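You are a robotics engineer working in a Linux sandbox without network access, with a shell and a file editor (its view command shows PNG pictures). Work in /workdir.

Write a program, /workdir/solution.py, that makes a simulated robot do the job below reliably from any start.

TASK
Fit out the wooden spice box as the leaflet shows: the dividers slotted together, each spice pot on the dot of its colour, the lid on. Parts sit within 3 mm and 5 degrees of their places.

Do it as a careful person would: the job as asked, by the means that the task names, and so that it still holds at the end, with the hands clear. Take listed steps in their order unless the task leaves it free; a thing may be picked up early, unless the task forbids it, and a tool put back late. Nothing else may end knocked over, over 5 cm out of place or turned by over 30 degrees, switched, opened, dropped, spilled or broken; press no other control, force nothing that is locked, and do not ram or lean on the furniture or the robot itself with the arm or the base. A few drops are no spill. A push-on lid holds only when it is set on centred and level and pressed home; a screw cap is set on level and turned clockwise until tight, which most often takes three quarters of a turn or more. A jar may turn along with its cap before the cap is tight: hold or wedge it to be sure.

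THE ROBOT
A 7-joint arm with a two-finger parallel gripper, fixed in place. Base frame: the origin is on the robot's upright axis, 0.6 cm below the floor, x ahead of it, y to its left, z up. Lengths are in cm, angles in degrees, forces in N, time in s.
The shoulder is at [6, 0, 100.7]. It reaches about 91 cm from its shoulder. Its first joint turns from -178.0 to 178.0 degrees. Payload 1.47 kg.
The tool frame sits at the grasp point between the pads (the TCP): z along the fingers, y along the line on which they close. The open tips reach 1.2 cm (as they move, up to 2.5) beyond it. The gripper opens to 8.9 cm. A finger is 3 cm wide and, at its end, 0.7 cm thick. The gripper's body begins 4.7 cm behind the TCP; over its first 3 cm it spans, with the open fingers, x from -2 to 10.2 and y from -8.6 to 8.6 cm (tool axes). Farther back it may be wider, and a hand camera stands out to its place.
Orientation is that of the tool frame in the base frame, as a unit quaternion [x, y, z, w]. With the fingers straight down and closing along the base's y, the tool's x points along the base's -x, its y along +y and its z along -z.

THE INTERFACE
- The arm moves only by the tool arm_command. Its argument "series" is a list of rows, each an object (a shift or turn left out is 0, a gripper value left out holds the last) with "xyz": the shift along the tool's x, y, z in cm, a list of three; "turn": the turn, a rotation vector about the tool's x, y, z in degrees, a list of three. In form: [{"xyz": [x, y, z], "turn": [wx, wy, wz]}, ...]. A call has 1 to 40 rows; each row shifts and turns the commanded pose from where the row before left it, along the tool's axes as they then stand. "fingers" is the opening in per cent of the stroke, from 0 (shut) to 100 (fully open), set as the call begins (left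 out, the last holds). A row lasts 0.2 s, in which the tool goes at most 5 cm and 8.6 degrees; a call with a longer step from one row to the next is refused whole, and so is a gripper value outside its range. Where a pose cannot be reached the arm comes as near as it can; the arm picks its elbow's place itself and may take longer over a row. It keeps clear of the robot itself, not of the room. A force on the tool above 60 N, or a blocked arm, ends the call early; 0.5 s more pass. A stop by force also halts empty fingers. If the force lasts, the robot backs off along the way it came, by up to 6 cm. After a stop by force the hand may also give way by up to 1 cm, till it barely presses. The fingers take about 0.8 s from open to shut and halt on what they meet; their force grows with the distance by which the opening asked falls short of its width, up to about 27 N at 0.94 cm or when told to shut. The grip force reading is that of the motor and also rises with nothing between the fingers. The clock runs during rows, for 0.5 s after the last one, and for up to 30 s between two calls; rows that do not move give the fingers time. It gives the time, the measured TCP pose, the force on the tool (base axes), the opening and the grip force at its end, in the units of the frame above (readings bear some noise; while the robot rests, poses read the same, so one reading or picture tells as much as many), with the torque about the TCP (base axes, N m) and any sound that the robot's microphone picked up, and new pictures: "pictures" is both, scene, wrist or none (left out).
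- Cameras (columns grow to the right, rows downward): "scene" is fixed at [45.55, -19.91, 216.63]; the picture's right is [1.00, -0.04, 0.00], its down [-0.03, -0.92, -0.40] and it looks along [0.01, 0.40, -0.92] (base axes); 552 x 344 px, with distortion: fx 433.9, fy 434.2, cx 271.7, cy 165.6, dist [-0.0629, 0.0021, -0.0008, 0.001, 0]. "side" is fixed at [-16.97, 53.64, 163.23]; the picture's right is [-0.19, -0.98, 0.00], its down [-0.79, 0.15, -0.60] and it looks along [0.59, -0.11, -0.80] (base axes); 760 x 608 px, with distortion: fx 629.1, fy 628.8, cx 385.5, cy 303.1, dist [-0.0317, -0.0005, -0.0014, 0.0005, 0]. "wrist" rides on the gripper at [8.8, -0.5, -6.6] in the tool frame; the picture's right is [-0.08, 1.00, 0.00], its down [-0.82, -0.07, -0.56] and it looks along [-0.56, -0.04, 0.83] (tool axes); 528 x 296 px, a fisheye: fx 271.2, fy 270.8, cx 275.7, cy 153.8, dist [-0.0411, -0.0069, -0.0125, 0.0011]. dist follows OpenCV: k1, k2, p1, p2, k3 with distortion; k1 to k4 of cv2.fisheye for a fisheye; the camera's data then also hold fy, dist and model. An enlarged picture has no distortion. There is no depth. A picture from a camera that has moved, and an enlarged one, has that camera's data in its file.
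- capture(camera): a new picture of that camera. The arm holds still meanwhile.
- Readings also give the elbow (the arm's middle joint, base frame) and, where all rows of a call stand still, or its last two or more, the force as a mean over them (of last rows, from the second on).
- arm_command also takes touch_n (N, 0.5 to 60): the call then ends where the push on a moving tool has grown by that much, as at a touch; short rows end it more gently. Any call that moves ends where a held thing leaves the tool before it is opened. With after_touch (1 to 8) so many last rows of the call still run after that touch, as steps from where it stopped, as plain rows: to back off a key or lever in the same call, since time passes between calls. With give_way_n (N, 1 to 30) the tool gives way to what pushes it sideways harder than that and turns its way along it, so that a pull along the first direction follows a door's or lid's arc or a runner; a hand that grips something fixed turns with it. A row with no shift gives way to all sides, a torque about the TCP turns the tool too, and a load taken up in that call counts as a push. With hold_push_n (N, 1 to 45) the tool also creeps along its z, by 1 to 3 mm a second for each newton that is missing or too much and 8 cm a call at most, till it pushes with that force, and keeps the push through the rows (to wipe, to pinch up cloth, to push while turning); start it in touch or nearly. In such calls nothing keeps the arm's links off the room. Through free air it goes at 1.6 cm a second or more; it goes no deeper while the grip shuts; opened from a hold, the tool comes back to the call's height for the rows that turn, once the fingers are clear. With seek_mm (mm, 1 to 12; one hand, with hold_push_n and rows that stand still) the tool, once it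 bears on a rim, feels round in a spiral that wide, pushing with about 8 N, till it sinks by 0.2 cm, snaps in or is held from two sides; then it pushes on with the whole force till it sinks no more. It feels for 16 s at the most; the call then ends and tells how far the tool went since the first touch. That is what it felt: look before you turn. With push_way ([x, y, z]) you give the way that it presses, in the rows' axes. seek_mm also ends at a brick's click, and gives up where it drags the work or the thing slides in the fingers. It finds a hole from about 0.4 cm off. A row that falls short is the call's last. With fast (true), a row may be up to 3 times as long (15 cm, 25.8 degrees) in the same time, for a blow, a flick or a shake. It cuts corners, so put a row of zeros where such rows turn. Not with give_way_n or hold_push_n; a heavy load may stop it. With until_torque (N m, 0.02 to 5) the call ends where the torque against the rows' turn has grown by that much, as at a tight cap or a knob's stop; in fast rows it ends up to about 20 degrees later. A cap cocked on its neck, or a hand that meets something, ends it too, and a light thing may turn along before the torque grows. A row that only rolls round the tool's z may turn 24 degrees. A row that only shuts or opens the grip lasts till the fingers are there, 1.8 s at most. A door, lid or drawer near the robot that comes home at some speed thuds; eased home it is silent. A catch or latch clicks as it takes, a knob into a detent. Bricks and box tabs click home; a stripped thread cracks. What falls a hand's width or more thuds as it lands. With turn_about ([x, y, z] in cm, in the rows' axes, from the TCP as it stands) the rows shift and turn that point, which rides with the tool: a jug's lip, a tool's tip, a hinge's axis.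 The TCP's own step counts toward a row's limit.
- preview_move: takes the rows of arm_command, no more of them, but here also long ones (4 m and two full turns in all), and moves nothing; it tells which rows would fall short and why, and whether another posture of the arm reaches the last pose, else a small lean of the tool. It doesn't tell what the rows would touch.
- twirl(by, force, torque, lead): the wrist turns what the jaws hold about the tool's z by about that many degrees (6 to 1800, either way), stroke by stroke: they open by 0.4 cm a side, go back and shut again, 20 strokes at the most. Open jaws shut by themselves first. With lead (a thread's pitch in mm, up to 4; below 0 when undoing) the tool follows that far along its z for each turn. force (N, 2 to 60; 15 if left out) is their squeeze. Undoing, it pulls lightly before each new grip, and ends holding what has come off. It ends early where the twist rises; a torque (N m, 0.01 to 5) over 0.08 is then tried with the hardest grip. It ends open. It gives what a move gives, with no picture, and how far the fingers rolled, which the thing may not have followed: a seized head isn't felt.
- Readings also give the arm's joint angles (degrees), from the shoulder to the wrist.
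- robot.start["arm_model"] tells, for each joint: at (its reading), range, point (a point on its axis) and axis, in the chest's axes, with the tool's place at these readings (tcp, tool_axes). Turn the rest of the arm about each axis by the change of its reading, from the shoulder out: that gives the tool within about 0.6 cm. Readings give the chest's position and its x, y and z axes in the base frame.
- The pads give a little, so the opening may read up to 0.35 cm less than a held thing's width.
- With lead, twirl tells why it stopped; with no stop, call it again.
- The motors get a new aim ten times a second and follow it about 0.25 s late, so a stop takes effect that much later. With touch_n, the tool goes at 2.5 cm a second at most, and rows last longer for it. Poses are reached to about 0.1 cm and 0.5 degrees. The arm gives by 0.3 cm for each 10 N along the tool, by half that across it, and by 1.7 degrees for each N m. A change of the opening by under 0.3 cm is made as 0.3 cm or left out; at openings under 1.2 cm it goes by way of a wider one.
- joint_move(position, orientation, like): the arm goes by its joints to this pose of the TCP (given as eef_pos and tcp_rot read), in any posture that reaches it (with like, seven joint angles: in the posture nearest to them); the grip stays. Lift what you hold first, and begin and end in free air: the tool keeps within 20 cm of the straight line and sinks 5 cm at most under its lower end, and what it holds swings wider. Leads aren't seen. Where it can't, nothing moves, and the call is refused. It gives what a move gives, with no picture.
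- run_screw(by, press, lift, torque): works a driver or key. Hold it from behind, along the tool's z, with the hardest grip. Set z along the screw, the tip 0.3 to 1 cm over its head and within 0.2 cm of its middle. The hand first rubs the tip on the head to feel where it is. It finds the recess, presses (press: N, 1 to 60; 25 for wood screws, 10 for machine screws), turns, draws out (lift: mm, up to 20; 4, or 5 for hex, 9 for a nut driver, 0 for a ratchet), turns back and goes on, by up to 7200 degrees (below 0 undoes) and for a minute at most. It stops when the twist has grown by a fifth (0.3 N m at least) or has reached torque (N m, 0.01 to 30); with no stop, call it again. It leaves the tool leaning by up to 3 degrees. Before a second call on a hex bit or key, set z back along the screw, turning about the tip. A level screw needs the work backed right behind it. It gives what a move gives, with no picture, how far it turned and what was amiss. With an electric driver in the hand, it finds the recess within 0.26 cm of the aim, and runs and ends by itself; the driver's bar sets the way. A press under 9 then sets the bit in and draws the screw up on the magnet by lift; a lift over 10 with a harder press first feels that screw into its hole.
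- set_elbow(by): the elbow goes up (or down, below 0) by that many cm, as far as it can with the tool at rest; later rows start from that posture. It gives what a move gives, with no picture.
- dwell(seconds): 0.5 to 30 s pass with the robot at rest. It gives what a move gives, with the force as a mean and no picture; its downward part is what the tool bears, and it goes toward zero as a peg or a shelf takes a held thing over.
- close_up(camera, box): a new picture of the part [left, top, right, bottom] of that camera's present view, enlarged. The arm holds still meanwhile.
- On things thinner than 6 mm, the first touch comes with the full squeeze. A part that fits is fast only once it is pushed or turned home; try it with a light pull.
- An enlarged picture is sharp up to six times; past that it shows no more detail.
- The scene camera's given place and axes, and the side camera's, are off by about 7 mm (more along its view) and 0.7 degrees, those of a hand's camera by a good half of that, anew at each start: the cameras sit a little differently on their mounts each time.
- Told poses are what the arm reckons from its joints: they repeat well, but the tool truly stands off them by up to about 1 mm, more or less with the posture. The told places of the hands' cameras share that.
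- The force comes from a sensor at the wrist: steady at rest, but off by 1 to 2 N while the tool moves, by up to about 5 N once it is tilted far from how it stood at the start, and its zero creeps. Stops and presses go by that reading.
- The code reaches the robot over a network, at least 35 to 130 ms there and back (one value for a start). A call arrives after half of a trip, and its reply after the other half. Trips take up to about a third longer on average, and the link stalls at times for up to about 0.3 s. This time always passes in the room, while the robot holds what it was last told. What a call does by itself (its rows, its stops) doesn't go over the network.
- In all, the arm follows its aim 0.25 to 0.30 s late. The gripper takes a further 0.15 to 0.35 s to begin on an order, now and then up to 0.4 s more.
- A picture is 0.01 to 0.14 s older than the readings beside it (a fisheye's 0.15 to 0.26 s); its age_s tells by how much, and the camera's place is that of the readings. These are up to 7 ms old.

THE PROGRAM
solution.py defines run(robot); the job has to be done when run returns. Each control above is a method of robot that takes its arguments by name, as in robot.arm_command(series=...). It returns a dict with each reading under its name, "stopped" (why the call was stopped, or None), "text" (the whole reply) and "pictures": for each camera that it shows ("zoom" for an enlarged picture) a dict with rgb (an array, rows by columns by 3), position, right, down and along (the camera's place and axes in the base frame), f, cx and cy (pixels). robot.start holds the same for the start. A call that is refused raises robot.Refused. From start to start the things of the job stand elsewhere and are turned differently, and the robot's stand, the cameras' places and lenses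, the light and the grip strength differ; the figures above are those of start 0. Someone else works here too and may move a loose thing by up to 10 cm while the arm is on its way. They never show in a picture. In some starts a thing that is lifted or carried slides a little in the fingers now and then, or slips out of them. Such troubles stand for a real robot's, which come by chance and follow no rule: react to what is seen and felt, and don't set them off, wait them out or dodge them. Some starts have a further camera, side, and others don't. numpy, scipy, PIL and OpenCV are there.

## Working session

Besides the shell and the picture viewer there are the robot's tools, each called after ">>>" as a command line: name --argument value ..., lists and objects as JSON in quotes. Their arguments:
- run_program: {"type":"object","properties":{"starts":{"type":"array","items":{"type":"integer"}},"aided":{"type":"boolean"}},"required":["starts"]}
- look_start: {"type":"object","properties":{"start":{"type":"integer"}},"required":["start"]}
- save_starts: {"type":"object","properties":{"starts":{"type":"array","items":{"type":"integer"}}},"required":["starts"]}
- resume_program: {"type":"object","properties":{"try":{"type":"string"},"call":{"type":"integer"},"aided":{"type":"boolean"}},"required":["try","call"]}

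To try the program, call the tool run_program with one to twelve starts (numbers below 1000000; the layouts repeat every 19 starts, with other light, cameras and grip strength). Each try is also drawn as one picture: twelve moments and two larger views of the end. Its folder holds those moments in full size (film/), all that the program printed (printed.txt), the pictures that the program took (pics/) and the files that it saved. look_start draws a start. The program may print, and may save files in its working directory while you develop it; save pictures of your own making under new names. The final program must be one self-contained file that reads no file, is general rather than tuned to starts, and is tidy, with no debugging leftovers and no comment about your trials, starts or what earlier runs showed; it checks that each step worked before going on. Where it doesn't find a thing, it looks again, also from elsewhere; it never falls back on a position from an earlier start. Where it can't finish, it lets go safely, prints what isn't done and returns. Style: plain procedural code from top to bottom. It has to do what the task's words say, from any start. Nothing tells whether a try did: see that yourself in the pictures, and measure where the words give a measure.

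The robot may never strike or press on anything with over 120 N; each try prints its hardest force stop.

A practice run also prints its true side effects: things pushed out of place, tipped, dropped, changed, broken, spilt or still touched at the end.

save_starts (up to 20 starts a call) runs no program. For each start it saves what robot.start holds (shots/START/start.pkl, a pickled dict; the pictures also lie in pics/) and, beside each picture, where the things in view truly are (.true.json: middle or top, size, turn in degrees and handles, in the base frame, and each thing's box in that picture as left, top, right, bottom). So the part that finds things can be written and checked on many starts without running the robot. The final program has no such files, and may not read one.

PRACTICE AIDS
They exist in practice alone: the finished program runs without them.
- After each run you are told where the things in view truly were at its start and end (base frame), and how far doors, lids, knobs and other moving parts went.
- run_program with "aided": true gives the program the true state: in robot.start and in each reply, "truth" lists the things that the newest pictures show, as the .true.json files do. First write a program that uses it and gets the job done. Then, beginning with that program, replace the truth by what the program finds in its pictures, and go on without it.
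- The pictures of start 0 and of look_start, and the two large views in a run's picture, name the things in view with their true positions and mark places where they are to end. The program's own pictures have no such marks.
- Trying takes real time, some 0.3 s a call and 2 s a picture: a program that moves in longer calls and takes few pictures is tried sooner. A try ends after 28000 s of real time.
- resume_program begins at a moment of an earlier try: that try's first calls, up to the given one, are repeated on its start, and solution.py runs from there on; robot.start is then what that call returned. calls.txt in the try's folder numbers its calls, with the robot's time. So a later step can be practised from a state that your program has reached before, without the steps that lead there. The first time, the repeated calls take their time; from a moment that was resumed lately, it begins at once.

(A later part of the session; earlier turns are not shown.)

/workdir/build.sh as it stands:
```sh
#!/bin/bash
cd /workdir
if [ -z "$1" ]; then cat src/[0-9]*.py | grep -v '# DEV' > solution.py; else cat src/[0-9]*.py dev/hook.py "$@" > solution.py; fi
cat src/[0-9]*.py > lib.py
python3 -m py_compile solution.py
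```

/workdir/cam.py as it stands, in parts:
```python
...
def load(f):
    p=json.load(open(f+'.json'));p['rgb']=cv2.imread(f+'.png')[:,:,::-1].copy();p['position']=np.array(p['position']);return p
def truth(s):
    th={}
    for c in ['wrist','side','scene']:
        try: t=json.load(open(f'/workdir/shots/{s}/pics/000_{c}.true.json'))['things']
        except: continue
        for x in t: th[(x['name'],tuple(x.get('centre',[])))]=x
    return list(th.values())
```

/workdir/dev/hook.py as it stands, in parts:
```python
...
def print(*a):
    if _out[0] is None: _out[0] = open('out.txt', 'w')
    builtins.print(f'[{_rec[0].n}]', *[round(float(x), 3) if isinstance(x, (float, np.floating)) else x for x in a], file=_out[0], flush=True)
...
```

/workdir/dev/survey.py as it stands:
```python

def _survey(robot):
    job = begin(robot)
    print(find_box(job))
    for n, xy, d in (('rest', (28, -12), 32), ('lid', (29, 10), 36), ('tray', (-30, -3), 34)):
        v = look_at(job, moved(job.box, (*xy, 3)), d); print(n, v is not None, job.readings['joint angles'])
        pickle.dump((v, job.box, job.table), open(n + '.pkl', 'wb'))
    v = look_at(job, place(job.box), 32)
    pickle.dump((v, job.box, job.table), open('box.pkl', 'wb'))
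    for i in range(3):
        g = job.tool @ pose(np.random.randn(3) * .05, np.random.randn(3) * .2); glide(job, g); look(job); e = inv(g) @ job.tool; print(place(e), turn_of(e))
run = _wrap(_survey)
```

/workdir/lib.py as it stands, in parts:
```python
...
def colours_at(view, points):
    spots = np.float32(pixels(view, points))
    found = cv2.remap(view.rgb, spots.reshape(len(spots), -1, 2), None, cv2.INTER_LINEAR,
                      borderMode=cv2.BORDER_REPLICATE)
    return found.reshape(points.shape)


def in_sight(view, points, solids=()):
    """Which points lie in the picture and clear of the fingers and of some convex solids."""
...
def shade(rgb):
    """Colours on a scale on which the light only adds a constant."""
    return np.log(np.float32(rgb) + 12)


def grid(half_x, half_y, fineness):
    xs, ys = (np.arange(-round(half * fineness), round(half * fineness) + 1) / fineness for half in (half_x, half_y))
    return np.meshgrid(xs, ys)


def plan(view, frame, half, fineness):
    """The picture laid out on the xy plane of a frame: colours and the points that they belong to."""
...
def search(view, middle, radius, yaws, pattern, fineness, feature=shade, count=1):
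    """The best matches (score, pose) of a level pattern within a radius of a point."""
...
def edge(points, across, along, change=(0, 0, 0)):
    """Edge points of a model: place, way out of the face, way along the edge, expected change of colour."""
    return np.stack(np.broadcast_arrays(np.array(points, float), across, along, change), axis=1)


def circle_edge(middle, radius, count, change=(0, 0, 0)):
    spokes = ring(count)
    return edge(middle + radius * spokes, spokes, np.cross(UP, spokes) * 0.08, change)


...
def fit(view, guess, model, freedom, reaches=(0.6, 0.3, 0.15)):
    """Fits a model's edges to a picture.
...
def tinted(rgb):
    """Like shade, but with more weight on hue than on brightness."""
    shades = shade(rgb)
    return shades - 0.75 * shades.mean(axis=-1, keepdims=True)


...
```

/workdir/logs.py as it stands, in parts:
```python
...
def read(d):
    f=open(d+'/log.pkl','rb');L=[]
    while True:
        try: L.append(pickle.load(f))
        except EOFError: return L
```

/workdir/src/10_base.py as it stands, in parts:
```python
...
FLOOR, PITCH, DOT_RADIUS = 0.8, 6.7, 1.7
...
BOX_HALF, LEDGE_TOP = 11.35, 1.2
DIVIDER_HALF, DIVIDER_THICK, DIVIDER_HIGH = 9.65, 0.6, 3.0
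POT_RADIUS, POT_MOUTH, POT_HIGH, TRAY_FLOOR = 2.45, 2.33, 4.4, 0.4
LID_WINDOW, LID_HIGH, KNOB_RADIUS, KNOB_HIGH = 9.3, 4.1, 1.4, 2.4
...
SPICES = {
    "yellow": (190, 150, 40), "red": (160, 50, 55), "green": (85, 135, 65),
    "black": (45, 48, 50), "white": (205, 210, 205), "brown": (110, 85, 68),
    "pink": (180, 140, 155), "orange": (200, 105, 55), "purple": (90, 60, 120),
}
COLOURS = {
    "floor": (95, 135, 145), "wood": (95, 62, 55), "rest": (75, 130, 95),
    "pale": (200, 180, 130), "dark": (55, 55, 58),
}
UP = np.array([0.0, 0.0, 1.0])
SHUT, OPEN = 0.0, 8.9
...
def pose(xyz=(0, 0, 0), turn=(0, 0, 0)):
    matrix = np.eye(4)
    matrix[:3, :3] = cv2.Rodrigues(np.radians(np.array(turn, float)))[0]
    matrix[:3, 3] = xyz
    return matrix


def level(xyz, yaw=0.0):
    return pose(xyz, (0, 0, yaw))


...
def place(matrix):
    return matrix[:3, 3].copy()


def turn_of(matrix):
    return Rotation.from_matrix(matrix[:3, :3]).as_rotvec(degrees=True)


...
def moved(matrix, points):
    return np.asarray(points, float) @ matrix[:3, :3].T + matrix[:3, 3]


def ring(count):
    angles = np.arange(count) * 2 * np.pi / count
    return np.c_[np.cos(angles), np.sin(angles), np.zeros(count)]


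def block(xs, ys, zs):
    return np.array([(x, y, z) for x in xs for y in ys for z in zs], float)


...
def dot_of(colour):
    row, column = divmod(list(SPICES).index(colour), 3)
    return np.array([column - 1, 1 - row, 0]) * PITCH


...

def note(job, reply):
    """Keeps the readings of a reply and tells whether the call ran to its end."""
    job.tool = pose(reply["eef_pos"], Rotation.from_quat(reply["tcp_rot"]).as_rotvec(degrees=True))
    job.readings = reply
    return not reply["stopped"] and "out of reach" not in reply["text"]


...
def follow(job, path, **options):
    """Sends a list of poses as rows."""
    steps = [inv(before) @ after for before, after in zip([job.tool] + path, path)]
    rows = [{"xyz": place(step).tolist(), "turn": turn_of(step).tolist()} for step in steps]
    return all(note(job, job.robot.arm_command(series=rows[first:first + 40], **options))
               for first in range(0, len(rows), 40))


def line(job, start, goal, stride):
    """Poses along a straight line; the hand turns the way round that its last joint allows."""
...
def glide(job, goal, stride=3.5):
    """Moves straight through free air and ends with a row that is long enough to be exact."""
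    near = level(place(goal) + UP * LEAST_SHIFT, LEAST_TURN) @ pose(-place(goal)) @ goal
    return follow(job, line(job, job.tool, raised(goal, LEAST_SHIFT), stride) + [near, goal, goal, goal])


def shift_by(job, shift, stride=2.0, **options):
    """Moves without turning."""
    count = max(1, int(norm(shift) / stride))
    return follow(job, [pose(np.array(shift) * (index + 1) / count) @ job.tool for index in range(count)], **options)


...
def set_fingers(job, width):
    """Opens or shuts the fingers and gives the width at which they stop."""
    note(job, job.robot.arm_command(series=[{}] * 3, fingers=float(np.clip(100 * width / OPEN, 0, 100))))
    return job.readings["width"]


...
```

```bash
cd /workdir
python3 - <<'E'
import re
s=open('src/10_base.py').read()
s=s.replace('''def note(job, reply):
    """Keeps the readings of a reply and tells whether the call ran to its end."""
    job.tool = pose(reply["eef_pos"], Rotation.from_quat(reply["tcp_rot"]).as_rotvec(degrees=True))
    job.readings = reply
    return not reply["stopped"] and "out of reach" not in reply["text"]
''','''def note(job, reply, aim=None):
    """Keeps a reply's readings and the commanded pose; tells whether the call ran to its end."""
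    job.tool = job.aim = pose(reply["eef_pos"], Rotation.from_quat(reply["tcp_rot"]).as_rotvec(degrees=True))
    job.readings = reply
    done = not reply["stopped"] and "out of reach" not in reply["text"]
    if done and aim is not None:
        lag = inv(aim) @ job.tool
        job.aim = aim @ pose(0.35 * place(lag), 0.35 * turn_of(lag))
    return done
''')
s=s.replace('''    steps = [inv(before) @ after for before, after in zip([job.tool] + path, path)]
    rows = [{"xyz": place(step).tolist(), "turn": turn_of(step).tolist()} for step in steps]
    return all(note(job, job.robot.arm_command(series=rows[first:first + 40], **options))
''','''    steps = [inv(before) @ after for before, after in zip([job.aim] + path, path)]
    rows = [{"xyz": place(step).tolist(), "turn": turn_of(step).tolist()} for step in steps]
    return all(note(job, job.robot.arm_command(series=rows[first:first + 40], **options), path[first:first + 40][-1])
''')
s=s.replace("line(job, job.tool, raised","line(job, job.aim, raised").replace("/ count) @ job.tool for","/ count) @ job.aim for")
s=s.replace('''    note(job, job.robot.arm_command(series=[{}] * 3, fingers=float(np.clip(100 * width / OPEN, 0, 100))))
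''','''    follow(job, [job.aim] * 3, fingers=float(np.clip(100 * width / OPEN, 0, 100)))
''')
open('src/10_base.py','w').write(s)
E
cat > src/40_parts.py <<'E'

# ---------------------------------------------------------------- seeing the parts

def divider_edges(view, frame):
    xs = np.linspace(-9.0, 9.0, 46)
    xs = xs[abs(abs(xs) - PITCH / 2) > 0.7]
    edges = []
    for sign in (-1, 1):
        edges.append(edge(block(xs, [sign * DIVIDER_THICK / 2], [0]), (0, sign, 0), (0.2, 0, 0)))
        eye = moved(inv(frame), place(view.camera))
        x, z = max([(DIVIDER_HALF, -0.25), (DIVIDER_HALF - 0.25, 0), (DIVIDER_HALF, 0.25 - DIVIDER_HIGH)][:2],
                   key=lambda corner: (corner[0] - sign * eye[0]) / (eye[2] - corner[1]))
        edges.append(edge(block([sign * x], np.linspace(-0.15, 0.15, 5), [z]), (sign, 0, 0), (0, 0.05, 0)))
    edges = np.vstack(edges)
    return edges[in_sight(view, moved(frame, edges[:, 0]))]


def spot_dividers(job, view, middle, radius, kind, yaws=range(0, 180, 2), count=2):
    """Poses of the dividers of one kind that stand in their rest."""
    x, y = grid(DIVIDER_HALF + 0.6, 1.2, 5)
    top = (abs(x) < DIVIDER_HALF) & (abs(y) < DIVIDER_THICK / 2)
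    pattern = tinted(np.where(top[..., None], COLOURS[kind], COLOURS["rest"]))
    middle = np.r_[middle[:2], job.table + 0.6 + DIVIDER_HIGH]
    return search(view, middle, radius, yaws, pattern, 5, tinted, count)


def pot_edges(view, frame):
    edges = circle_edge((0, 0, 0), POT_MOUTH, 72, (1, 1, 1))
    return edges[in_sight(view, moved(frame, edges[:, 0]))]


def spot_pots(view, middle, radius):
    """Poses of the upright pots whose rims are about as high as a point and within a radius of it."""
    image, points = plan(view, level(middle), radius + 3, 8)
    grey = cv2.GaussianBlur(shade(image).min(axis=2), (0, 0), 0.8)
    slopes = np.dstack(np.gradient(grey)[::-1])
    votes = np.mean([np.roll(np.tanh(slopes @ spoke / 0.03), -np.int32(np.round(spoke * POT_MOUTH * 8)), axis=(1, 0))
                     for spoke in ring(40)[:, :2]], axis=0)
    peaks = (votes == maximum_filter(votes, 25)) & (votes > 0.35)
    pots = []
    for point, vote in zip(points[peaks], votes[peaks]):
        pot, share = fit(view, level(point), lambda frame: pot_edges(view, frame), (1, 1, 0, 0, 0, 0), (0.3, 0.2))
        pots.append((pot, vote, share))
    return pots


def spice_colour(view, pot):
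    return np.median(colours_at(view, moved(pot, np.vstack([ring(12) * 0.6, ring(12) * 1.2]) - UP * 0.3)), axis=0)


def lid_edges(view, frame):
    edges = []
    for yaw in (0, 90, 180, 270):
        side = level((0, 0, 0), yaw)
        for x, sign in ((LID_WINDOW, -1), (BOX_HALF, 1)):
            edges.append(edge(moved(side, block([x], np.linspace(-8.5, 8.5, 24), [0])), sign * side[:3, 0], 0.35 * side[:3, 1]))
    edges = np.vstack(edges)
    return edges[in_sight(view, moved(frame, edges[:, 0]))]


def outlines(rgb):
    """How clearly each pixel lies on an edge across x and across y."""
    slopes = np.gradient(shade(rgb), axis=(1, 0))
    return np.dstack([np.tanh(norm(slope, axis=2) / 0.1) for slope in slopes])


def spot_lid(view, middle, radius):
    x, y = grid(BOX_HALF + 1, BOX_HALF + 1, 3)
    sides = sum(np.exp(-((abs(x) - half) / 0.4) ** 2) * (abs(y) < half) for half in (LID_WINDOW, BOX_HALF))
    return search(view, middle, radius, range(0, 90, 2), np.dstack([sides, sides.T]), 3, outlines, 3)

E
./build.sh dev/survey.py; cat > t1.py <<'E'
from lib import *
import pickle, cam, time
np.set_printoptions(precision=2,suppress=True,linewidth=220)
F={};Dn={}
for s in (2,4,5,7,9,10,12,14):
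    T=cam.truth(s);ld=lambda n:pickle.load(open(f'runs/006_start{s}/{n}.pkl','rb'))
    def near(P,n):
        t=min([t for t in T if n in t['name']],key=lambda t:norm(t['centre'][:2]-P[:2,3]));return t,place(inv(level(t['centre'],t['yaw']))@P)
    v,box,table=ld('rest');job=SimpleNamespace(table=table);o=[]
    for k in ('pale','dark'):
        for sc,P in spot_dividers(job,v,moved(box,(28,-12,0)),16,k,count=3):
            t,e=near(P,k);o.append(f"{sc:.2f}({e[0]:.1f},{e[1]:.1f})")
    v,_,_=ld('lid');o.append('lid')
    for sc,P in spot_lid(v,moved(box,(29,10,LID_HIGH-FLOOR)),16)[:2]:
        P,sh=fit(v,P,lambda f:lid_edges(v,f),(1,1,0,0,0,3));t,e=near(P,'lid');o.append(f"{sc:.2f},{sh:.2f}({e[0]:.2f},{e[1]:.2f})")
    print(s,*o)
    vb,_,_=ld('box');dots={c:shade(np.median(colours_at(vb,moved(box,dot_of(c)+ring(12))),axis=0)) for c in SPICES}
    v,_,_=ld('tray');o=[]
    for P,vote,sh in spot_pots(v,moved(box,(-30,-3,4)),20):
        t,e=near(P,'pot');c=t['name'].split()[0];o.append(f"{c[:2]} {vote:.2f},{sh:.2f},{norm(e[:2]):.2f}")
        if norm(e[:2])<1: F.setdefault(c,[]).append(shade(spice_colour(v,P))-dots['white']);Dn.setdefault(c,[]).append(dots[c]-dots['white'])
    print('   ',*o)
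M=np.array([[1,-1,0],[0,-1,1],[1/3,1/3,1/3]]).T
for c in SPICES: f=np.array(F[c])@M;d=np.array(Dn[c])@M;print(c,len(f),f.mean(0),f.std(0),'dot',d.mean(0),d.std(0),'diffsd',(f-d).std(0),'nom',(shade(SPICES[c])-shade(SPICES['white']))@M)
E
time python3 t1.py
```

```text
2 0.70(0.3,-0.0) 0.64(0.5,0.0) 0.34(16.6,3.9) 0.46(0.8,0.2) 0.35(-0.6,-8.0) 0.21(17.4,-1.5) lid 0.47,0.68(-0.07,-0.11) 0.39,0.68(-2.00,-0.09)
    gr 0.53,0.00,9.86 gr 0.53,0.42,13.16 gr 0.35,0.33,3.10 gr 0.39,0.43,3.70 gr 0.42,0.43,4.06 gr 0.83,0.38,9.22 bl 0.62,0.42,9.60 gr 0.41,0.36,5.45 gr 1.00,1.00,0.09 ye 0.42,0.21,8.99 gr 0.37,0.32,4.71 ye 0.56,0.39,6.30 br 0.73,0.25,10.89 gr 0.64,0.53,3.60 bl 1.00,1.00,0.14 br 1.00,0.71,0.12 wh 0.69,0.31,10.19 ye 1.00,1.00,0.01 br 0.66,0.39,2.52 ye 0.50,0.00,10.38 bl 0.69,0.33,3.01 wh 0.70,0.61,11.09 ye 0.50,0.00,9.86 ye 0.53,0.33,2.41 pi 0.92,1.00,0.05 pi 0.40,0.32,4.19 pu 1.00,1.00,0.06 wh 0.64,1.00,0.03 wh 0.38,0.32,4.24 pi 0.79,0.54,3.14 pu 0.66,0.43,2.21 wh 0.81,0.38,3.39 re 1.00,1.00,0.04 or 1.00,1.00,0.07 or 0.44,0.22,2.15 re 0.70,0.42,2.40 or 0.72,0.32,2.23 or 0.39,0.29,5.85 or 0.42,0.25,7.70 or 0.36,0.25,12.47 or 0.36,0.24,15.34 or 0.37,0.25,17.36 re 0.36,0.29,14.75 re 0.36,0.00,21.64 re 0.39,0.17,17.45
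4 0.71(0.6,0.0) 0.55(0.4,0.1) 0.40(10.2,1.6) 0.36(1.0,-0.2) 0.25(0.3,-8.2) 0.25(9.8,-1.2) lid 0.44,0.64(0.07,0.04) 0.37,0.60(-1.81,0.05)
    or 0.60,0.00,13.35 br 0.53,0.50,15.58 re 0.39,0.29,9.20 or 0.51,0.49,5.61 or 0.43,0.40,6.90 br 0.80,0.40,10.46 or 0.49,0.43,5.30 re 0.53,0.31,7.64 gr 0.40,0.22,10.76 br 0.37,0.39,6.15 or 1.00,1.00,0.07 br 0.35,0.36,5.21 bl 0.73,0.21,11.90 re 1.00,1.00,0.12 br 0.41,0.36,5.19 or 0.68,0.47,3.31 br 1.00,1.00,0.01 br 0.39,0.40,6.01 re 0.56,0.49,3.02 bl 0.83,0.36,13.42 br 0.77,0.42,2.97 gr 1.00,1.00,0.13 gr 0.49,0.00,3.82 bl 0.37,0.25,3.81 bl 0.40,0.33,5.43 bl 1.00,1.00,0.05 wh 0.69,0.47,3.09 bl 0.38,0.18,13.20 bl 0.73,0.29,2.56 ye 0.58,0.32,4.85 pi 0.99,1.00,0.05 ye 1.00,1.00,0.12 ye 0.38,0.39,1.88 pi 0.70,0.35,2.33 ye 0.49,0.31,1.93 pu 0.40,0.35,3.36 pu 1.00,1.00,0.13 pu 0.35,0.24,8.22 pu 0.43,0.00,15.85
5 0.69(-0.0,0.1) 0.38(-0.5,-3.3) 0.37(0.5,-3.5) 0.58(-0.3,0.1) 0.46(0.5,-0.2) 0.38(5.5,10.1) lid 0.46,0.69(-0.03,0.05) 0.39,0.65(-1.94,2.10)
    gr 0.49,0.00,13.28 or 0.41,0.49,15.18 gr 0.57,0.42,20.61 gr 0.39,0.57,8.45 gr 0.50,0.44,18.49 gr 0.45,0.43,13.47 gr 0.53,0.42,15.88 gr 0.38,0.38,5.00 or 0.83,0.56,8.95 gr 0.43,0.47,5.82 gr 0.65,0.46,10.58 gr 0.50,0.56,4.07 or 0.82,0.44,8.12 gr 0.50,0.40,4.88 ye 0.39,0.61,13.31 gr 1.00,1.00,0.12 wh 0.37,0.42,10.21 ye 0.70,0.42,8.85 gr 0.75,0.56,3.57 or 1.00,1.00,0.10 wh 0.41,0.52,17.17 or 0.37,0.29,2.67 ye 0.75,0.50,8.91 wh 0.38,0.42,5.31 or 0.73,0.42,3.06 ye 0.54,0.38,11.43 wh 0.36,0.40,6.38 wh 0.36,0.35,9.52 ye 1.00,1.00,0.03 bl 0.42,0.43,7.12 bl 0.68,0.44,3.19 pi 0.46,0.39,4.19 ye 0.72,0.44,3.19 ye 0.45,0.50,11.96 bl 0.41,0.42,7.56 pi 0.90,1.00,0.02 bl 1.00,1.00,0.03 br 1.00,1.00,0.03 re 0.64,0.39,2.98 bl 0.63,0.50,2.31 re 1.00,1.00,0.05 br 0.39,0.32,7.16 br 0.74,0.40,2.46 bl 0.41,0.50,11.60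 re 0.76,0.40,2.27 bl 0.50,0.38,11.81 br 0.43,0.29,6.37 pu 0.56,0.32,2.83 pu 1.00,1.00,0.04 re 0.38,0.35,8.85 pu 0.60,0.42,2.99 pu 0.39,0.33,6.63 bl 0.38,0.40,16.19 bl 0.38,0.43,13.27 pu 0.37,0.23,7.95 pu 0.42,0.31,8.89 pu 0.47,0.39,13.09 pu 0.47,0.39,10.54 pu 0.38,0.52,11.34
7 0.71(-0.3,-0.0) 0.48(-0.4,3.4) 0.38(0.1,-0.2) 0.60(-0.4,0.0) 0.53(0.5,0.2) 0.26(1.0,-6.9) lid 0.44,0.76(-0.03,-0.08) 0.34,0.67(-1.96,-0.08)
    pu 0.39,0.40,15.20 pu 0.39,0.32,23.20 pu 0.42,0.31,9.99 pu 0.46,0.40,12.73 pu 0.43,0.26,19.73 ye 0.38,0.21,20.09 ye 0.61,0.31,17.15 pu 0.78,0.43,8.54 pu 0.37,0.33,4.18 pu 0.38,0.36,3.84 ye 0.59,0.28,15.00 pu 0.44,0.29,5.84 or 0.38,0.40,12.18 gr 0.71,0.33,12.02 or 0.68,0.36,8.83 pu 1.00,1.00,0.05 gr 0.47,0.36,7.38 or 0.68,0.35,9.57 br 0.37,0.51,13.75 br 0.71,0.35,9.26 pu 0.71,0.44,3.31 ye 0.44,0.47,8.64 or 1.00,1.00,0.08 br 0.80,0.38,9.22 ye 0.39,0.33,5.65 gr 1.00,1.00,0.07 or 0.76,0.43,3.22 gr 0.74,0.44,2.96 br 1.00,1.00,0.01 ye 1.00,1.00,0.04 ye 0.43,0.36,4.70 ye 0.38,0.36,2.62 ye 0.50,0.55,12.08 br 0.42,0.31,10.84 br 0.75,0.46,2.83 ye 0.69,0.38,2.09 wh 0.66,0.43,2.76 br 0.37,0.25,10.68 pi 0.82,1.00,0.02 bl 1.00,1.00,0.01 ye 0.37,0.31,11.87 re 0.67,0.33,2.92 re 1.00,1.00,0.03 bl 0.61,0.29,2.68 bl 0.36,0.17,9.78 re 0.37,0.38,10.16 bl 0.37,0.25,12.47 re 0.40,0.24,8.45 re 0.50,0.31,11.74
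9 0.73(0.3,-0.0) 0.55(-0.2,-0.2) 0.41(-0.4,-3.4) 0.56(-0.3,-0.0) 0.38(-0.0,8.2) 0.21(-15.1,1.3) lid 0.47,0.68(0.04,-0.08) 0.41,0.47(0.04,1.92)
    br 0.39,0.33,16.29 pi 0.49,0.45,19.19 bl 0.37,0.00,22.55 bl 0.51,0.50,18.73 bl 0.68,0.00,20.71 bl 0.37,0.66,19.03 br 0.70,0.43,12.58 br 0.70,0.33,11.44 br 0.67,0.36,11.26 br 0.67,0.39,11.82 pi 0.78,0.49,14.03 bl 0.39,0.40,15.26 br 0.35,0.39,6.24 br 0.39,0.31,7.96 br 0.46,0.43,5.44 pi 0.43,0.39,7.44 bl 0.48,0.43,7.83 bl 0.40,0.40,8.72 bl 0.49,0.47,7.41 bl 0.46,0.49,7.90 br 0.47,0.00,18.39 br 1.00,1.00,0.13 bl 0.53,0.47,5.98 pi 0.99,1.00,0.06 br 0.68,0.36,3.21 bl 1.00,1.00,0.08 bl 0.46,0.44,4.03 bl 0.40,0.42,9.48 pi 0.71,0.39,2.47 bl 0.63,0.44,9.58 bl 0.72,0.44,2.91 re 0.36,0.43,4.16 or 1.00,1.00,0.06 gr 1.00,1.00,0.11 re 1.00,1.00,0.07 or 0.74,0.43,2.70 gr 0.41,0.38,2.53 pu 0.35,0.00,13.68 re 0.39,0.43,3.01 pu 0.42,0.38,3.33 pu 0.36,0.00,13.66 re 0.38,0.47,4.75 wh 0.39,0.97,0.13 pu 1.00,1.00,0.09 ye 1.00,1.00,0.05 pu 0.54,0.32,2.32 pu 0.35,0.00,13.86 wh 0.43,0.35,2.92 ye 0.46,0.54,2.92 ye 0.36,0.39,5.49 wh 0.35,0.33,5.74 pu 0.36,0.25,8.75 ye 0.57,0.00,16.08 ye 0.45,0.46,10.42
10 0.76(0.2,0.1) 0.71(0.2,0.1) 0.36(0.8,3.5) 0.45(0.4,-0.1) 0.26(-2.6,-11.0) 0.23(13.4,-6.1) lid 0.39,0.45(-1.98,1.83) 0.39,0.62(-0.09,-0.17)
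    pi 0.36,0.50,15.51 pi 0.61,0.00,15.59 pi 0.40,0.57,16.79 pi 0.43,0.52,15.03 gr 0.49,0.42,21.98 pi 0.38,0.44,12.05 gr 0.60,0.46,17.52 pi 0.86,0.41,10.34 gr 0.56,0.40,14.89 pi 0.36,0.47,6.12 pi 0.56,0.42,7.53 pi 0.38,0.44,6.43 pi 0.67,0.51,10.77 gr 0.74,0.50,11.02 pi 0.36,0.47,3.70 ye 0.39,0.71,15.66 gr 0.50,0.35,10.38 br 0.74,0.35,11.45 pi 0.96,1.00,0.14 br 0.38,0.29,6.10 ye 0.49,0.51,13.53 ye 0.86,0.42,10.89 pi 0.78,0.46,3.22 gr 1.00,1.00,0.06 re 0.41,0.00,13.89 br 1.00,1.00,0.08 gr 0.76,0.49,2.71 re 0.43,0.54,11.24 br 0.66,0.38,2.59 or 1.00,1.00,0.08 re 0.41,0.44,13.00 ye 0.39,0.26,10.14 ye 1.00,1.00,0.08 re 1.00,1.00,0.06 or 0.72,0.33,2.52 ye 0.85,0.43,3.21 re 0.51,0.32,2.75 bl 1.00,1.00,0.09 pu 1.00,1.00,0.10 bl 0.72,0.33,2.27 pu 0.74,0.35,2.46 wh 0.53,0.38,2.89 wh 0.38,0.39,5.91 wh 0.36,0.00,10.11
12 0.73(0.2,-0.0) 0.35(0.2,-0.2) 0.34(0.4,3.4) 0.52(0.2,-0.2) 0.41(0.2,0.1) 0.41(-4.3,-3.6) lid 0.48,0.62(0.01,0.15) 0.48,0.65(0.03,2.25)
    pu 0.47,0.00,14.05 re 0.44,0.41,19.23 br 0.58,0.28,10.45 pu 0.82,0.43,8.98 pu 0.65,0.39,7.69 pu 0.69,0.38,8.91 pu 0.67,0.35,9.60 br 0.42,0.27,10.27 re 0.41,0.11,14.10 re 0.49,0.39,3.98 pu 1.00,1.00,0.07 re 0.40,0.38,3.21 re 1.00,1.00,0.05 br 1.00,1.00,0.08 re 0.57,0.31,9.73 re 0.41,0.35,4.75 pu 0.62,0.50,3.38 re 0.52,0.24,9.93 bl 0.49,0.33,2.74 br 0.74,0.33,2.81 re 0.41,0.28,5.69 bl 1.00,1.00,0.05 pi 0.42,0.28,2.79 ye 0.61,0.26,2.27 pi 0.98,1.00,0.04 ye 1.00,1.00,0.08 bl 0.70,0.49,2.85 gr 0.47,0.32,16.45 ye 0.71,0.29,2.31 gr 0.55,0.53,3.85 or 0.39,0.33,2.99 wh 0.78,0.49,4.02 gr 0.37,0.35,5.00 gr 1.00,1.00,0.07 or 1.00,1.00,0.16 wh 0.47,1.00,0.09 gr 0.54,0.43,3.06 gr 0.39,0.40,10.30 or 0.51,0.36,1.86 wh 0.45,0.31,3.75 gr 0.37,0.31,6.43 gr 0.35,0.42,11.93 gr 0.51,0.00,17.11 gr 0.38,0.24,11.56 gr 0.50,0.32,12.17
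14 0.66(-0.0,-0.0) 0.44(-0.5,3.4) 0.32(0.1,-0.2) 0.55(-0.2,0.2) 0.46(0.2,-0.0) 0.31(-4.3,-4.4) lid 0.44,0.61(0.14,2.15) 0.41,0.62(-1.89,2.16)
    re 0.37,0.40,18.31 or 0.58,0.00,13.54 re 0.40,0.33,14.77 bl 0.67,0.33,11.06 or 0.81,0.43,10.19 bl 0.64,0.31,9.84 re 0.82,0.39,12.05 or 0.61,0.25,14.92 bl 0.53,0.44,4.62 or 0.35,0.38,3.93 or 0.44,0.47,4.74 or 0.49,0.17,13.52 or 0.39,0.35,5.18 or 0.52,0.15,13.81 or 1.00,1.00,0.08 bl 1.00,0.90,0.03 or 0.52,0.38,5.17 or 0.57,0.56,3.39 re 1.00,1.00,0.06 bl 0.70,0.39,3.07 re 0.37,0.15,6.69 pi 0.58,0.21,10.91 pi 0.50,0.40,6.23 re 0.72,0.33,2.59 pi 0.40,0.19,13.72 gr 0.56,0.44,2.86 pi 0.38,0.42,3.76 gr 1.00,1.00,0.05 pi 0.51,0.19,13.64 pi 1.00,1.00,0.00 gr 0.68,0.46,2.28 wh 0.45,0.78,0.03 pi 0.41,0.28,4.11 pi 0.64,0.49,2.54 pi 0.50,0.18,13.84 pi 0.38,0.33,4.91 wh 0.63,0.43,2.92 pu 0.58,0.25,14.37 br 0.53,0.40,3.39 pu 0.98,1.00,0.04 ye 1.00,1.00,0.06 pu 0.53,0.28,2.63 br 0.41,0.43,6.73 br 1.00,1.00,0.03 ye 0.39,0.25,4.94 pu 0.56,0.00,14.99 br 0.44,0.18,3.61 pu 0.36,0.21,9.71 pu 0.49,0.29,10.43 br 0.37,0.20,10.53
yellow 8 [ 0.29 -1.39 -0.72] [0.04 0.19 0.08] dot [ 0.26 -1.29 -0.83] [0.02 0.19 0.06] diffsd [0.03 0.13 0.09] nom [ 0.24 -1.11 -0.61]
red 8 [ 1.06 -0.09 -1.05] [0.09 0.16 0.09] dot [ 1.02 -0.16 -1.04] [0.07 0.08 0.03] diffsd [0.06 0.14 0.09] nom [ 1.04  0.1  -0.89]
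green 8 [-0.38 -0.68 -0.96] [0.03 0.07 0.05] dot [-0.33 -0.6  -0.93] [0.03 0.05 0.02] diffsd [0.03 0.05 0.07] nom [-0.39 -0.62 -0.75]
black 8 [ 0.07  0.03 -1.24] [0.01 0.01 0.07] dot [ 0.02  0.01 -1.49] [0.02 0.01 0.04] diffsd [0.01 0.01 0.06] nom [-0.03  0.06 -1.3 ]
white 4 [-0.   -0.   -0.05] [0.   0.01 0.07] dot [0. 0. 0.] [0. 0. 0.] diffsd [0.   0.01 0.07] nom [0. 0. 0.]
brown 8 [ 0.28 -0.25 -1.07] [0.03 0.04 0.06] dot [ 0.27 -0.26 -0.95] [0.02 0.03 0.01] diffsd [0.02 0.04 0.07] nom [ 0.25 -0.17 -0.8 ]
pink 8 [ 0.39  0.07 -0.27] [0.03 0.04 0.07] dot [ 0.33  0.04 -0.39] [0.02 0.01 0.01] diffsd [0.02 0.03 0.06] nom [ 0.26  0.12 -0.25]
orange 8 [ 0.78 -0.73 -0.82] [0.07 0.17 0.08] dot [ 0.69 -0.8  -0.79] [0.05 0.13 0.04] diffsd [0.05 0.13 0.09] nom [ 0.62 -0.53 -0.61]
purple 8 [ 0.39  0.52 -1.04] [0.03 0.04 0.07] dot [ 0.37  0.49 -0.96] [0.03 0.04 0.01] diffsd [0.02 0.04 0.07] nom [ 0.37  0.63 -0.79]
real	0m16.433s
user	0m16.091s
sys	0m0.355s
```

```bash
cd /workdir && ls -la . src dev runs && cat build.sh && cat src/10_base.py
```

```text
.:
total 140
drwxr-xr-x  9 agent agent  4096 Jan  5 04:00 .
drwxr-xr-x 22 root  root   4096 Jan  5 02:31 ..
drwxr-xr-x  2 agent agent  4096 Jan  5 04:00 __pycache__
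-rwxr-xr-x  1 agent agent   215 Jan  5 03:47 build.sh
-rw-r--r--  1 agent agent   216 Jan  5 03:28 cal0.npy
-rw-r--r--  1 agent agent  2516 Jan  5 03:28 cal0.py
-rw-r--r--  1 agent agent  1363 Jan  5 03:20 cam.py
drwxr-xr-x  2 agent agent  4096 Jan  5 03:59 dev
-rw-r--r--  1 agent agent  2630 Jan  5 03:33 geo.py
-rw-r--r--  1 agent agent  1403 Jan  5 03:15 kin.py
-rw-r--r--  1 agent agent 27958 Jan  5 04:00 lib.py
-rw-r--r--  1 agent agent   150 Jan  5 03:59 logs.py
-rw-r--r--  1 agent agent   498 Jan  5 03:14 mont.py
drwxr-xr-x  2 agent agent  4096 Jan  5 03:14 pics
drwxr-xr-x 13 agent agent  4096 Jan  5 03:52 runs
drwxr-xr-x 40 agent agent  4096 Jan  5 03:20 shots
-rw-r--r--  1 agent agent 30102 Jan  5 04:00 solution.py
drwxr-xr-x  2 agent agent  4096 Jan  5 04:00 src
drwxr-xr-x  3 agent agent  4096 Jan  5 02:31 start0
-rw-r--r--  1 agent agent   839 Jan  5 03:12 summ.py
-rw-r--r--  1 agent agent  1596 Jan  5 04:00 t1.py

dev:
total 16
drwxr-xr-x 2 agent agent 4096 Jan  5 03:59 .
drwxr-xr-x 9 agent agent 4096 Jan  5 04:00 ..
-rw-r--r-- 1 agent agent 1496 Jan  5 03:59 hook.py
-rw-r--r-- 1 agent agent  648 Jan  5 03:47 survey.py

runs:
total 52
drwxr-xr-x 13 agent agent 4096 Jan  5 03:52 .
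drwxr-xr-x  9 agent agent 4096 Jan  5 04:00 ..
drwxr-xr-x  4 agent agent 4096 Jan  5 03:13 002_start0
drwxr-xr-x  4 agent agent 4096 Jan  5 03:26 004_start0
drwxr-xr-x  4 agent agent 4096 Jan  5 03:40 005_start0
drwxr-xr-x  4 agent agent 4096 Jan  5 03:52 006_start10
drwxr-xr-x  4 agent agent 4096 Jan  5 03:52 006_start12
drwxr-xr-x  4 agent agent 4096 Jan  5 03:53 006_start14
drwxr-xr-x  4 agent agent 4096 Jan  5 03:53 006_start2
drwxr-xr-x  4 agent agent 4096 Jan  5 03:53 006_start4
drwxr-xr-x  4 agent agent 4096 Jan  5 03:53 006_start5
drwxr-xr-x  4 agent agent 4096 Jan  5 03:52 006_start7
drwxr-xr-x  4 agent agent 4096 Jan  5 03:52 006_start9

src:
total 48
drwxr-xr-x 2 agent agent 4096 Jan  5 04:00 .
drwxr-xr-x 9 agent agent 4096 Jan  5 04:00 ..
-rw-r--r-- 1 agent agent 9210 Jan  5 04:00 10_base.py
-rw-r--r-- 1 agent agent 8941 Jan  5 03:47 20_see.py
-rw-r--r-- 1 agent agent 5894 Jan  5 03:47 30_box.py
-rw-r--r-- 1 agent agent 3277 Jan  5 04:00 40_parts.py
-rw-r--r-- 1 agent agent  636 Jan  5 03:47 80_begin.py
#!/bin/bash
cd /workdir
if [ -z "$1" ]; then cat src/[0-9]*.py | grep -v '# DEV' > solution.py; else cat src/[0-9]*.py dev/hook.py "$@" > solution.py; fi
cat src/[0-9]*.py > lib.py
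python3 -m py_compile solution.py
"""Fits out the spice box: pale dividers, dark dividers, nine pots, lid.

Lengths are in cm and angles in degrees. A pose is a 4 x 4 matrix in the base frame.
The box's frame lies in the middle of its floor, with y pointing away from the label.
The frame of a divider, a pot or the lid lies in the middle of its top.
"""
from types import SimpleNamespace

import cv2
import numpy as np
from numpy.linalg import inv, norm
from scipy.ndimage import gaussian_filter1d, maximum_filter
from scipy.optimize import least_squares, linear_sum_assignment
from scipy.spatial.transform import Rotation

# The kit. Heights in the box count from its floor.
FLOOR, PITCH, DOT_RADIUS = 0.8, 6.7, 1.7
WALL_IN, WALL_OUT, WALL_TOP = 9.75, 10.5, 3.2
BOX_HALF, LEDGE_TOP = 11.35, 1.2
DIVIDER_HALF, DIVIDER_THICK, DIVIDER_HIGH = 9.65, 0.6, 3.0
POT_RADIUS, POT_MOUTH, POT_HIGH, TRAY_FLOOR = 2.45, 2.33, 4.4, 0.4
LID_WINDOW, LID_HIGH, KNOB_RADIUS, KNOB_HIGH = 9.3, 4.1, 1.4, 2.4

# The dots in the leaflet's order, from the back row to the front, with their rough colours.
SPICES = {
    "yellow": (190, 150, 40), "red": (160, 50, 55), "green": (85, 135, 65),
    "black": (45, 48, 50), "white": (205, 210, 205), "brown": (110, 85, 68),
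    "pink": (180, 140, 155), "orange": (200, 105, 55), "purple": (90, 60, 120),
}
COLOURS = {
    "floor": (95, 135, 145), "wood": (95, 62, 55), "rest": (75, 130, 95),
    "pale": (200, 180, 130), "dark": (55, 55, 58),
}

UP = np.array([0.0, 0.0, 1.0])
SHUT, OPEN = 0.0, 8.9
LEAST_TURN, LEAST_SHIFT = 1.3, 0.3  # the arm rounds smaller rows off


# ---------------------------------------------------------------- geometry

def pose(xyz=(0, 0, 0), turn=(0, 0, 0)):
    matrix = np.eye(4)
    matrix[:3, :3] = cv2.Rodrigues(np.radians(np.array(turn, float)))[0]
    matrix[:3, 3] = xyz
    return matrix


def level(xyz, yaw=0.0):
    return pose(xyz, (0, 0, yaw))


def hand(xyz, yaw, lean=0.0):
    """Fingers down, the camera on the side that yaw points to; lean swings the tips that way."""
    return level(xyz, yaw) @ pose(turn=(0, -lean, 0)) @ pose(turn=(180, 0, 0))


def raised(matrix, height):
    return pose(UP * height) @ matrix


def place(matrix):
    return matrix[:3, 3].copy()


def turn_of(matrix):
    return Rotation.from_matrix(matrix[:3, :3]).as_rotvec(degrees=True)


def bearing(vector):
    return np.degrees(np.arctan2(vector[1], vector[0]))


def yaw_of(matrix):
    return bearing(matrix[:3, 0])


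def tilt_of(matrix):
    return np.degrees(np.arccos(np.clip(matrix[2, 2], -1, 1)))


def wrap(angle, period=360.0):
    return (angle + period / 2) % period - period / 2


def apart(first, second):
    """Distance between two poses, seen from above."""
    return norm(first[:2, 3] - second[:2, 3])


def moved(matrix, points):
    return np.asarray(points, float) @ matrix[:3, :3].T + matrix[:3, 3]


def ring(count):
    angles = np.arange(count) * 2 * np.pi / count
    return np.c_[np.cos(angles), np.sin(angles), np.zeros(count)]


def block(xs, ys, zs):
    return np.array([(x, y, z) for x in xs for y in ys for z in zs], float)


def drum(radius, low, high):
    return np.vstack([ring(16) * radius + UP * low, ring(16) * radius + UP * high])


def dot_of(colour):
    row, column = divmod(list(SPICES).index(colour), 3)
    return np.array([column - 1, 1 - row, 0]) * PITCH


# ---------------------------------------------------------------- the arm

def note(job, reply, aim=None):
    """Keeps a reply's readings and the commanded pose; tells whether the call ran to its end."""
    job.tool = job.aim = pose(reply["eef_pos"], Rotation.from_quat(reply["tcp_rot"]).as_rotvec(degrees=True))
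    job.readings = reply
    done = not reply["stopped"] and "out of reach" not in reply["text"]
    if done and aim is not None:
        lag = inv(aim) @ job.tool
        job.aim = aim @ pose(0.35 * place(lag), 0.35 * turn_of(lag))
    return done


def tip_reach(width):
    """How far the finger tips stand beyond the TCP; the fingers swing on links."""
    return np.sqrt(5.5 ** 2 - (width / 2 - 0.9) ** 2) - 3.0


def outward(job, xyz):
    return bearing(xyz - job.shoulder)


def in_reach(job, goal, spare=1.2):
    points = np.array(job.model["point"])
    stretch = norm(points[3] - points[1]) + norm(points[5] - points[3])
    wrist = np.array(job.model["tool_axes"]) @ (points[5] - job.model["tcp"])
    shoulder = moved(inv(goal), job.shoulder)
    needed = np.hypot(norm(shoulder[:2]) - norm(wrist[:2]), shoulder[2] - wrist[2])
    return 17 < needed < stretch - spare


def posture(job, goal):
    """Joint angles for a pose with the elbow up and the wrist unflipped."""
    model = job.model
    heading = outward(job, place(goal))
    angles = np.array([heading, 20, 0, 100, 0, 55, wrap(heading - yaw_of(goal))])
    for _ in range(60):
        chain, axes, points = job.chest, [], []
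        for axis, point, change in zip(np.array(model["axis"]), np.array(model["point"]), angles - model["at"]):
            axes.append(chain[:3, :3] @ axis)
            points.append(moved(chain, point))
            chain = chain @ pose(point, axis * change) @ pose(-point)
        tcp = moved(chain, model["tcp"])
        twist = goal[:3, :3] @ model["tool_axes"] @ chain[:3, :3].T
        miss = np.r_[place(goal) - tcp, 20 * np.radians(turn_of(twist))]
        slope = np.hstack([np.cross(axes, tcp - points), 20 * np.array(axes)]).T
        step = np.linalg.solve(slope.T @ slope + np.diag([4, 4, 60, 4, 12, 4, 4]), slope.T @ miss)
        angles = angles + np.clip(np.degrees(step), -10, 10)
    return np.clip(angles, *np.array(model["range"]).T)


def follow(job, path, **options):
    """Sends a list of poses as rows."""
    steps = [inv(before) @ after for before, after in zip([job.aim] + path, path)]
    rows = [{"xyz": place(step).tolist(), "turn": turn_of(step).tolist()} for step in steps]
    return all(note(job, job.robot.arm_command(series=rows[first:first + 40], **options), path[first:first + 40][-1])
               for first in range(0, len(rows), 40))


def line(job, start, goal, stride):
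    """Poses along a straight line; the hand turns the way round that its last joint allows."""
    swing = wrap(yaw_of(goal) - yaw_of(start))
    heading = [outward(job, place(end)) for end in (start, goal)]
    roll = wrap(yaw_of(start) - heading[0]) + swing - wrap(heading[1] - heading[0])
    swing += wrap(roll) - roll
    rest = turn_of(inv(start) @ level((0, 0, 0), -swing) @ goal)
    shift = place(goal) - place(start)
    count = int(max(norm(shift) / stride, (abs(swing) + norm(rest)) / 7)) + 1
    turning = min(count, int(max(abs(swing), norm(rest)) / LEAST_TURN))
    path = []
    for index in range(1, count + 1):
        part = min(1, index / turning) if turning else 0
        path.append(level((0, 0, 0), swing * part) @ start @ pose(turn=rest * part))
        path[-1][:3, 3] = place(start) + shift * index / count
    return path


def glide(job, goal, stride=3.5):
    """Moves straight through free air and ends with a row that is long enough to be exact."""
    near = level(place(goal) + UP * LEAST_SHIFT, LEAST_TURN) @ pose(-place(goal)) @ goal
    return follow(job, line(job, job.aim, raised(goal, LEAST_SHIFT), stride) + [near, goal, goal, goal])


def shift_by(job, shift, stride=2.0, **options):
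    """Moves without turning."""
    count = max(1, int(norm(shift) / stride))
    return follow(job, [pose(np.array(shift) * (index + 1) / count) @ job.aim for index in range(count)], **options)


def rise_to(job, height):
    if height > job.tool[2, 3] + LEAST_SHIFT:
        shift_by(job, UP * (height - job.tool[2, 3]), 1.5)


def feel_down(job, height, force, stride=LEAST_SHIFT):
    """Lowers the TCP to a height; tells whether it got there without touching anything."""
    return shift_by(job, UP * (height - job.tool[2, 3]), stride, touch_n=force)


def travel(job, goal):
    """Takes the empty hand over the top of the work to a pose in free air."""
    clear = job.table + 15
    rise_to(job, clear)
    above = raised(goal, max(0, clear - goal[2, 3]))
    like = posture(job, above)
    strayed = np.abs(posture(job, job.tool) - job.readings["joint angles"]).max() > 35
    if strayed or not glide(job, above, 4.5):
        rise_to(job, clear + 8)
        high = raised(goal, max(0, clear + 8 - goal[2, 3]))
        try:
            note(job, job.robot.joint_move(position=place(high).tolist(), like=like.tolist(),
                                           orientation=Rotation.from_matrix(high[:3, :3]).as_quat().tolist()))
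        except job.robot.Refused:
            return False
        return glide(job, goal)
    return goal[2, 3] >= clear or glide(job, goal)


def set_fingers(job, width):
    """Opens or shuts the fingers and gives the width at which they stop."""
    follow(job, [job.aim] * 3, fingers=float(np.clip(100 * width / OPEN, 0, 100)))
    return job.readings["width"]


def least_lean(job, poses_for, leans=range(0, 66, 3)):
    """The first lean of the hand at which all of the poses for it are in reach."""
    for spare in (1.2, 0.4):
        for lean in leans:
            if all(in_reach(job, goal, spare) for goal in poses_for(lean)):
                return lean
    return None
```

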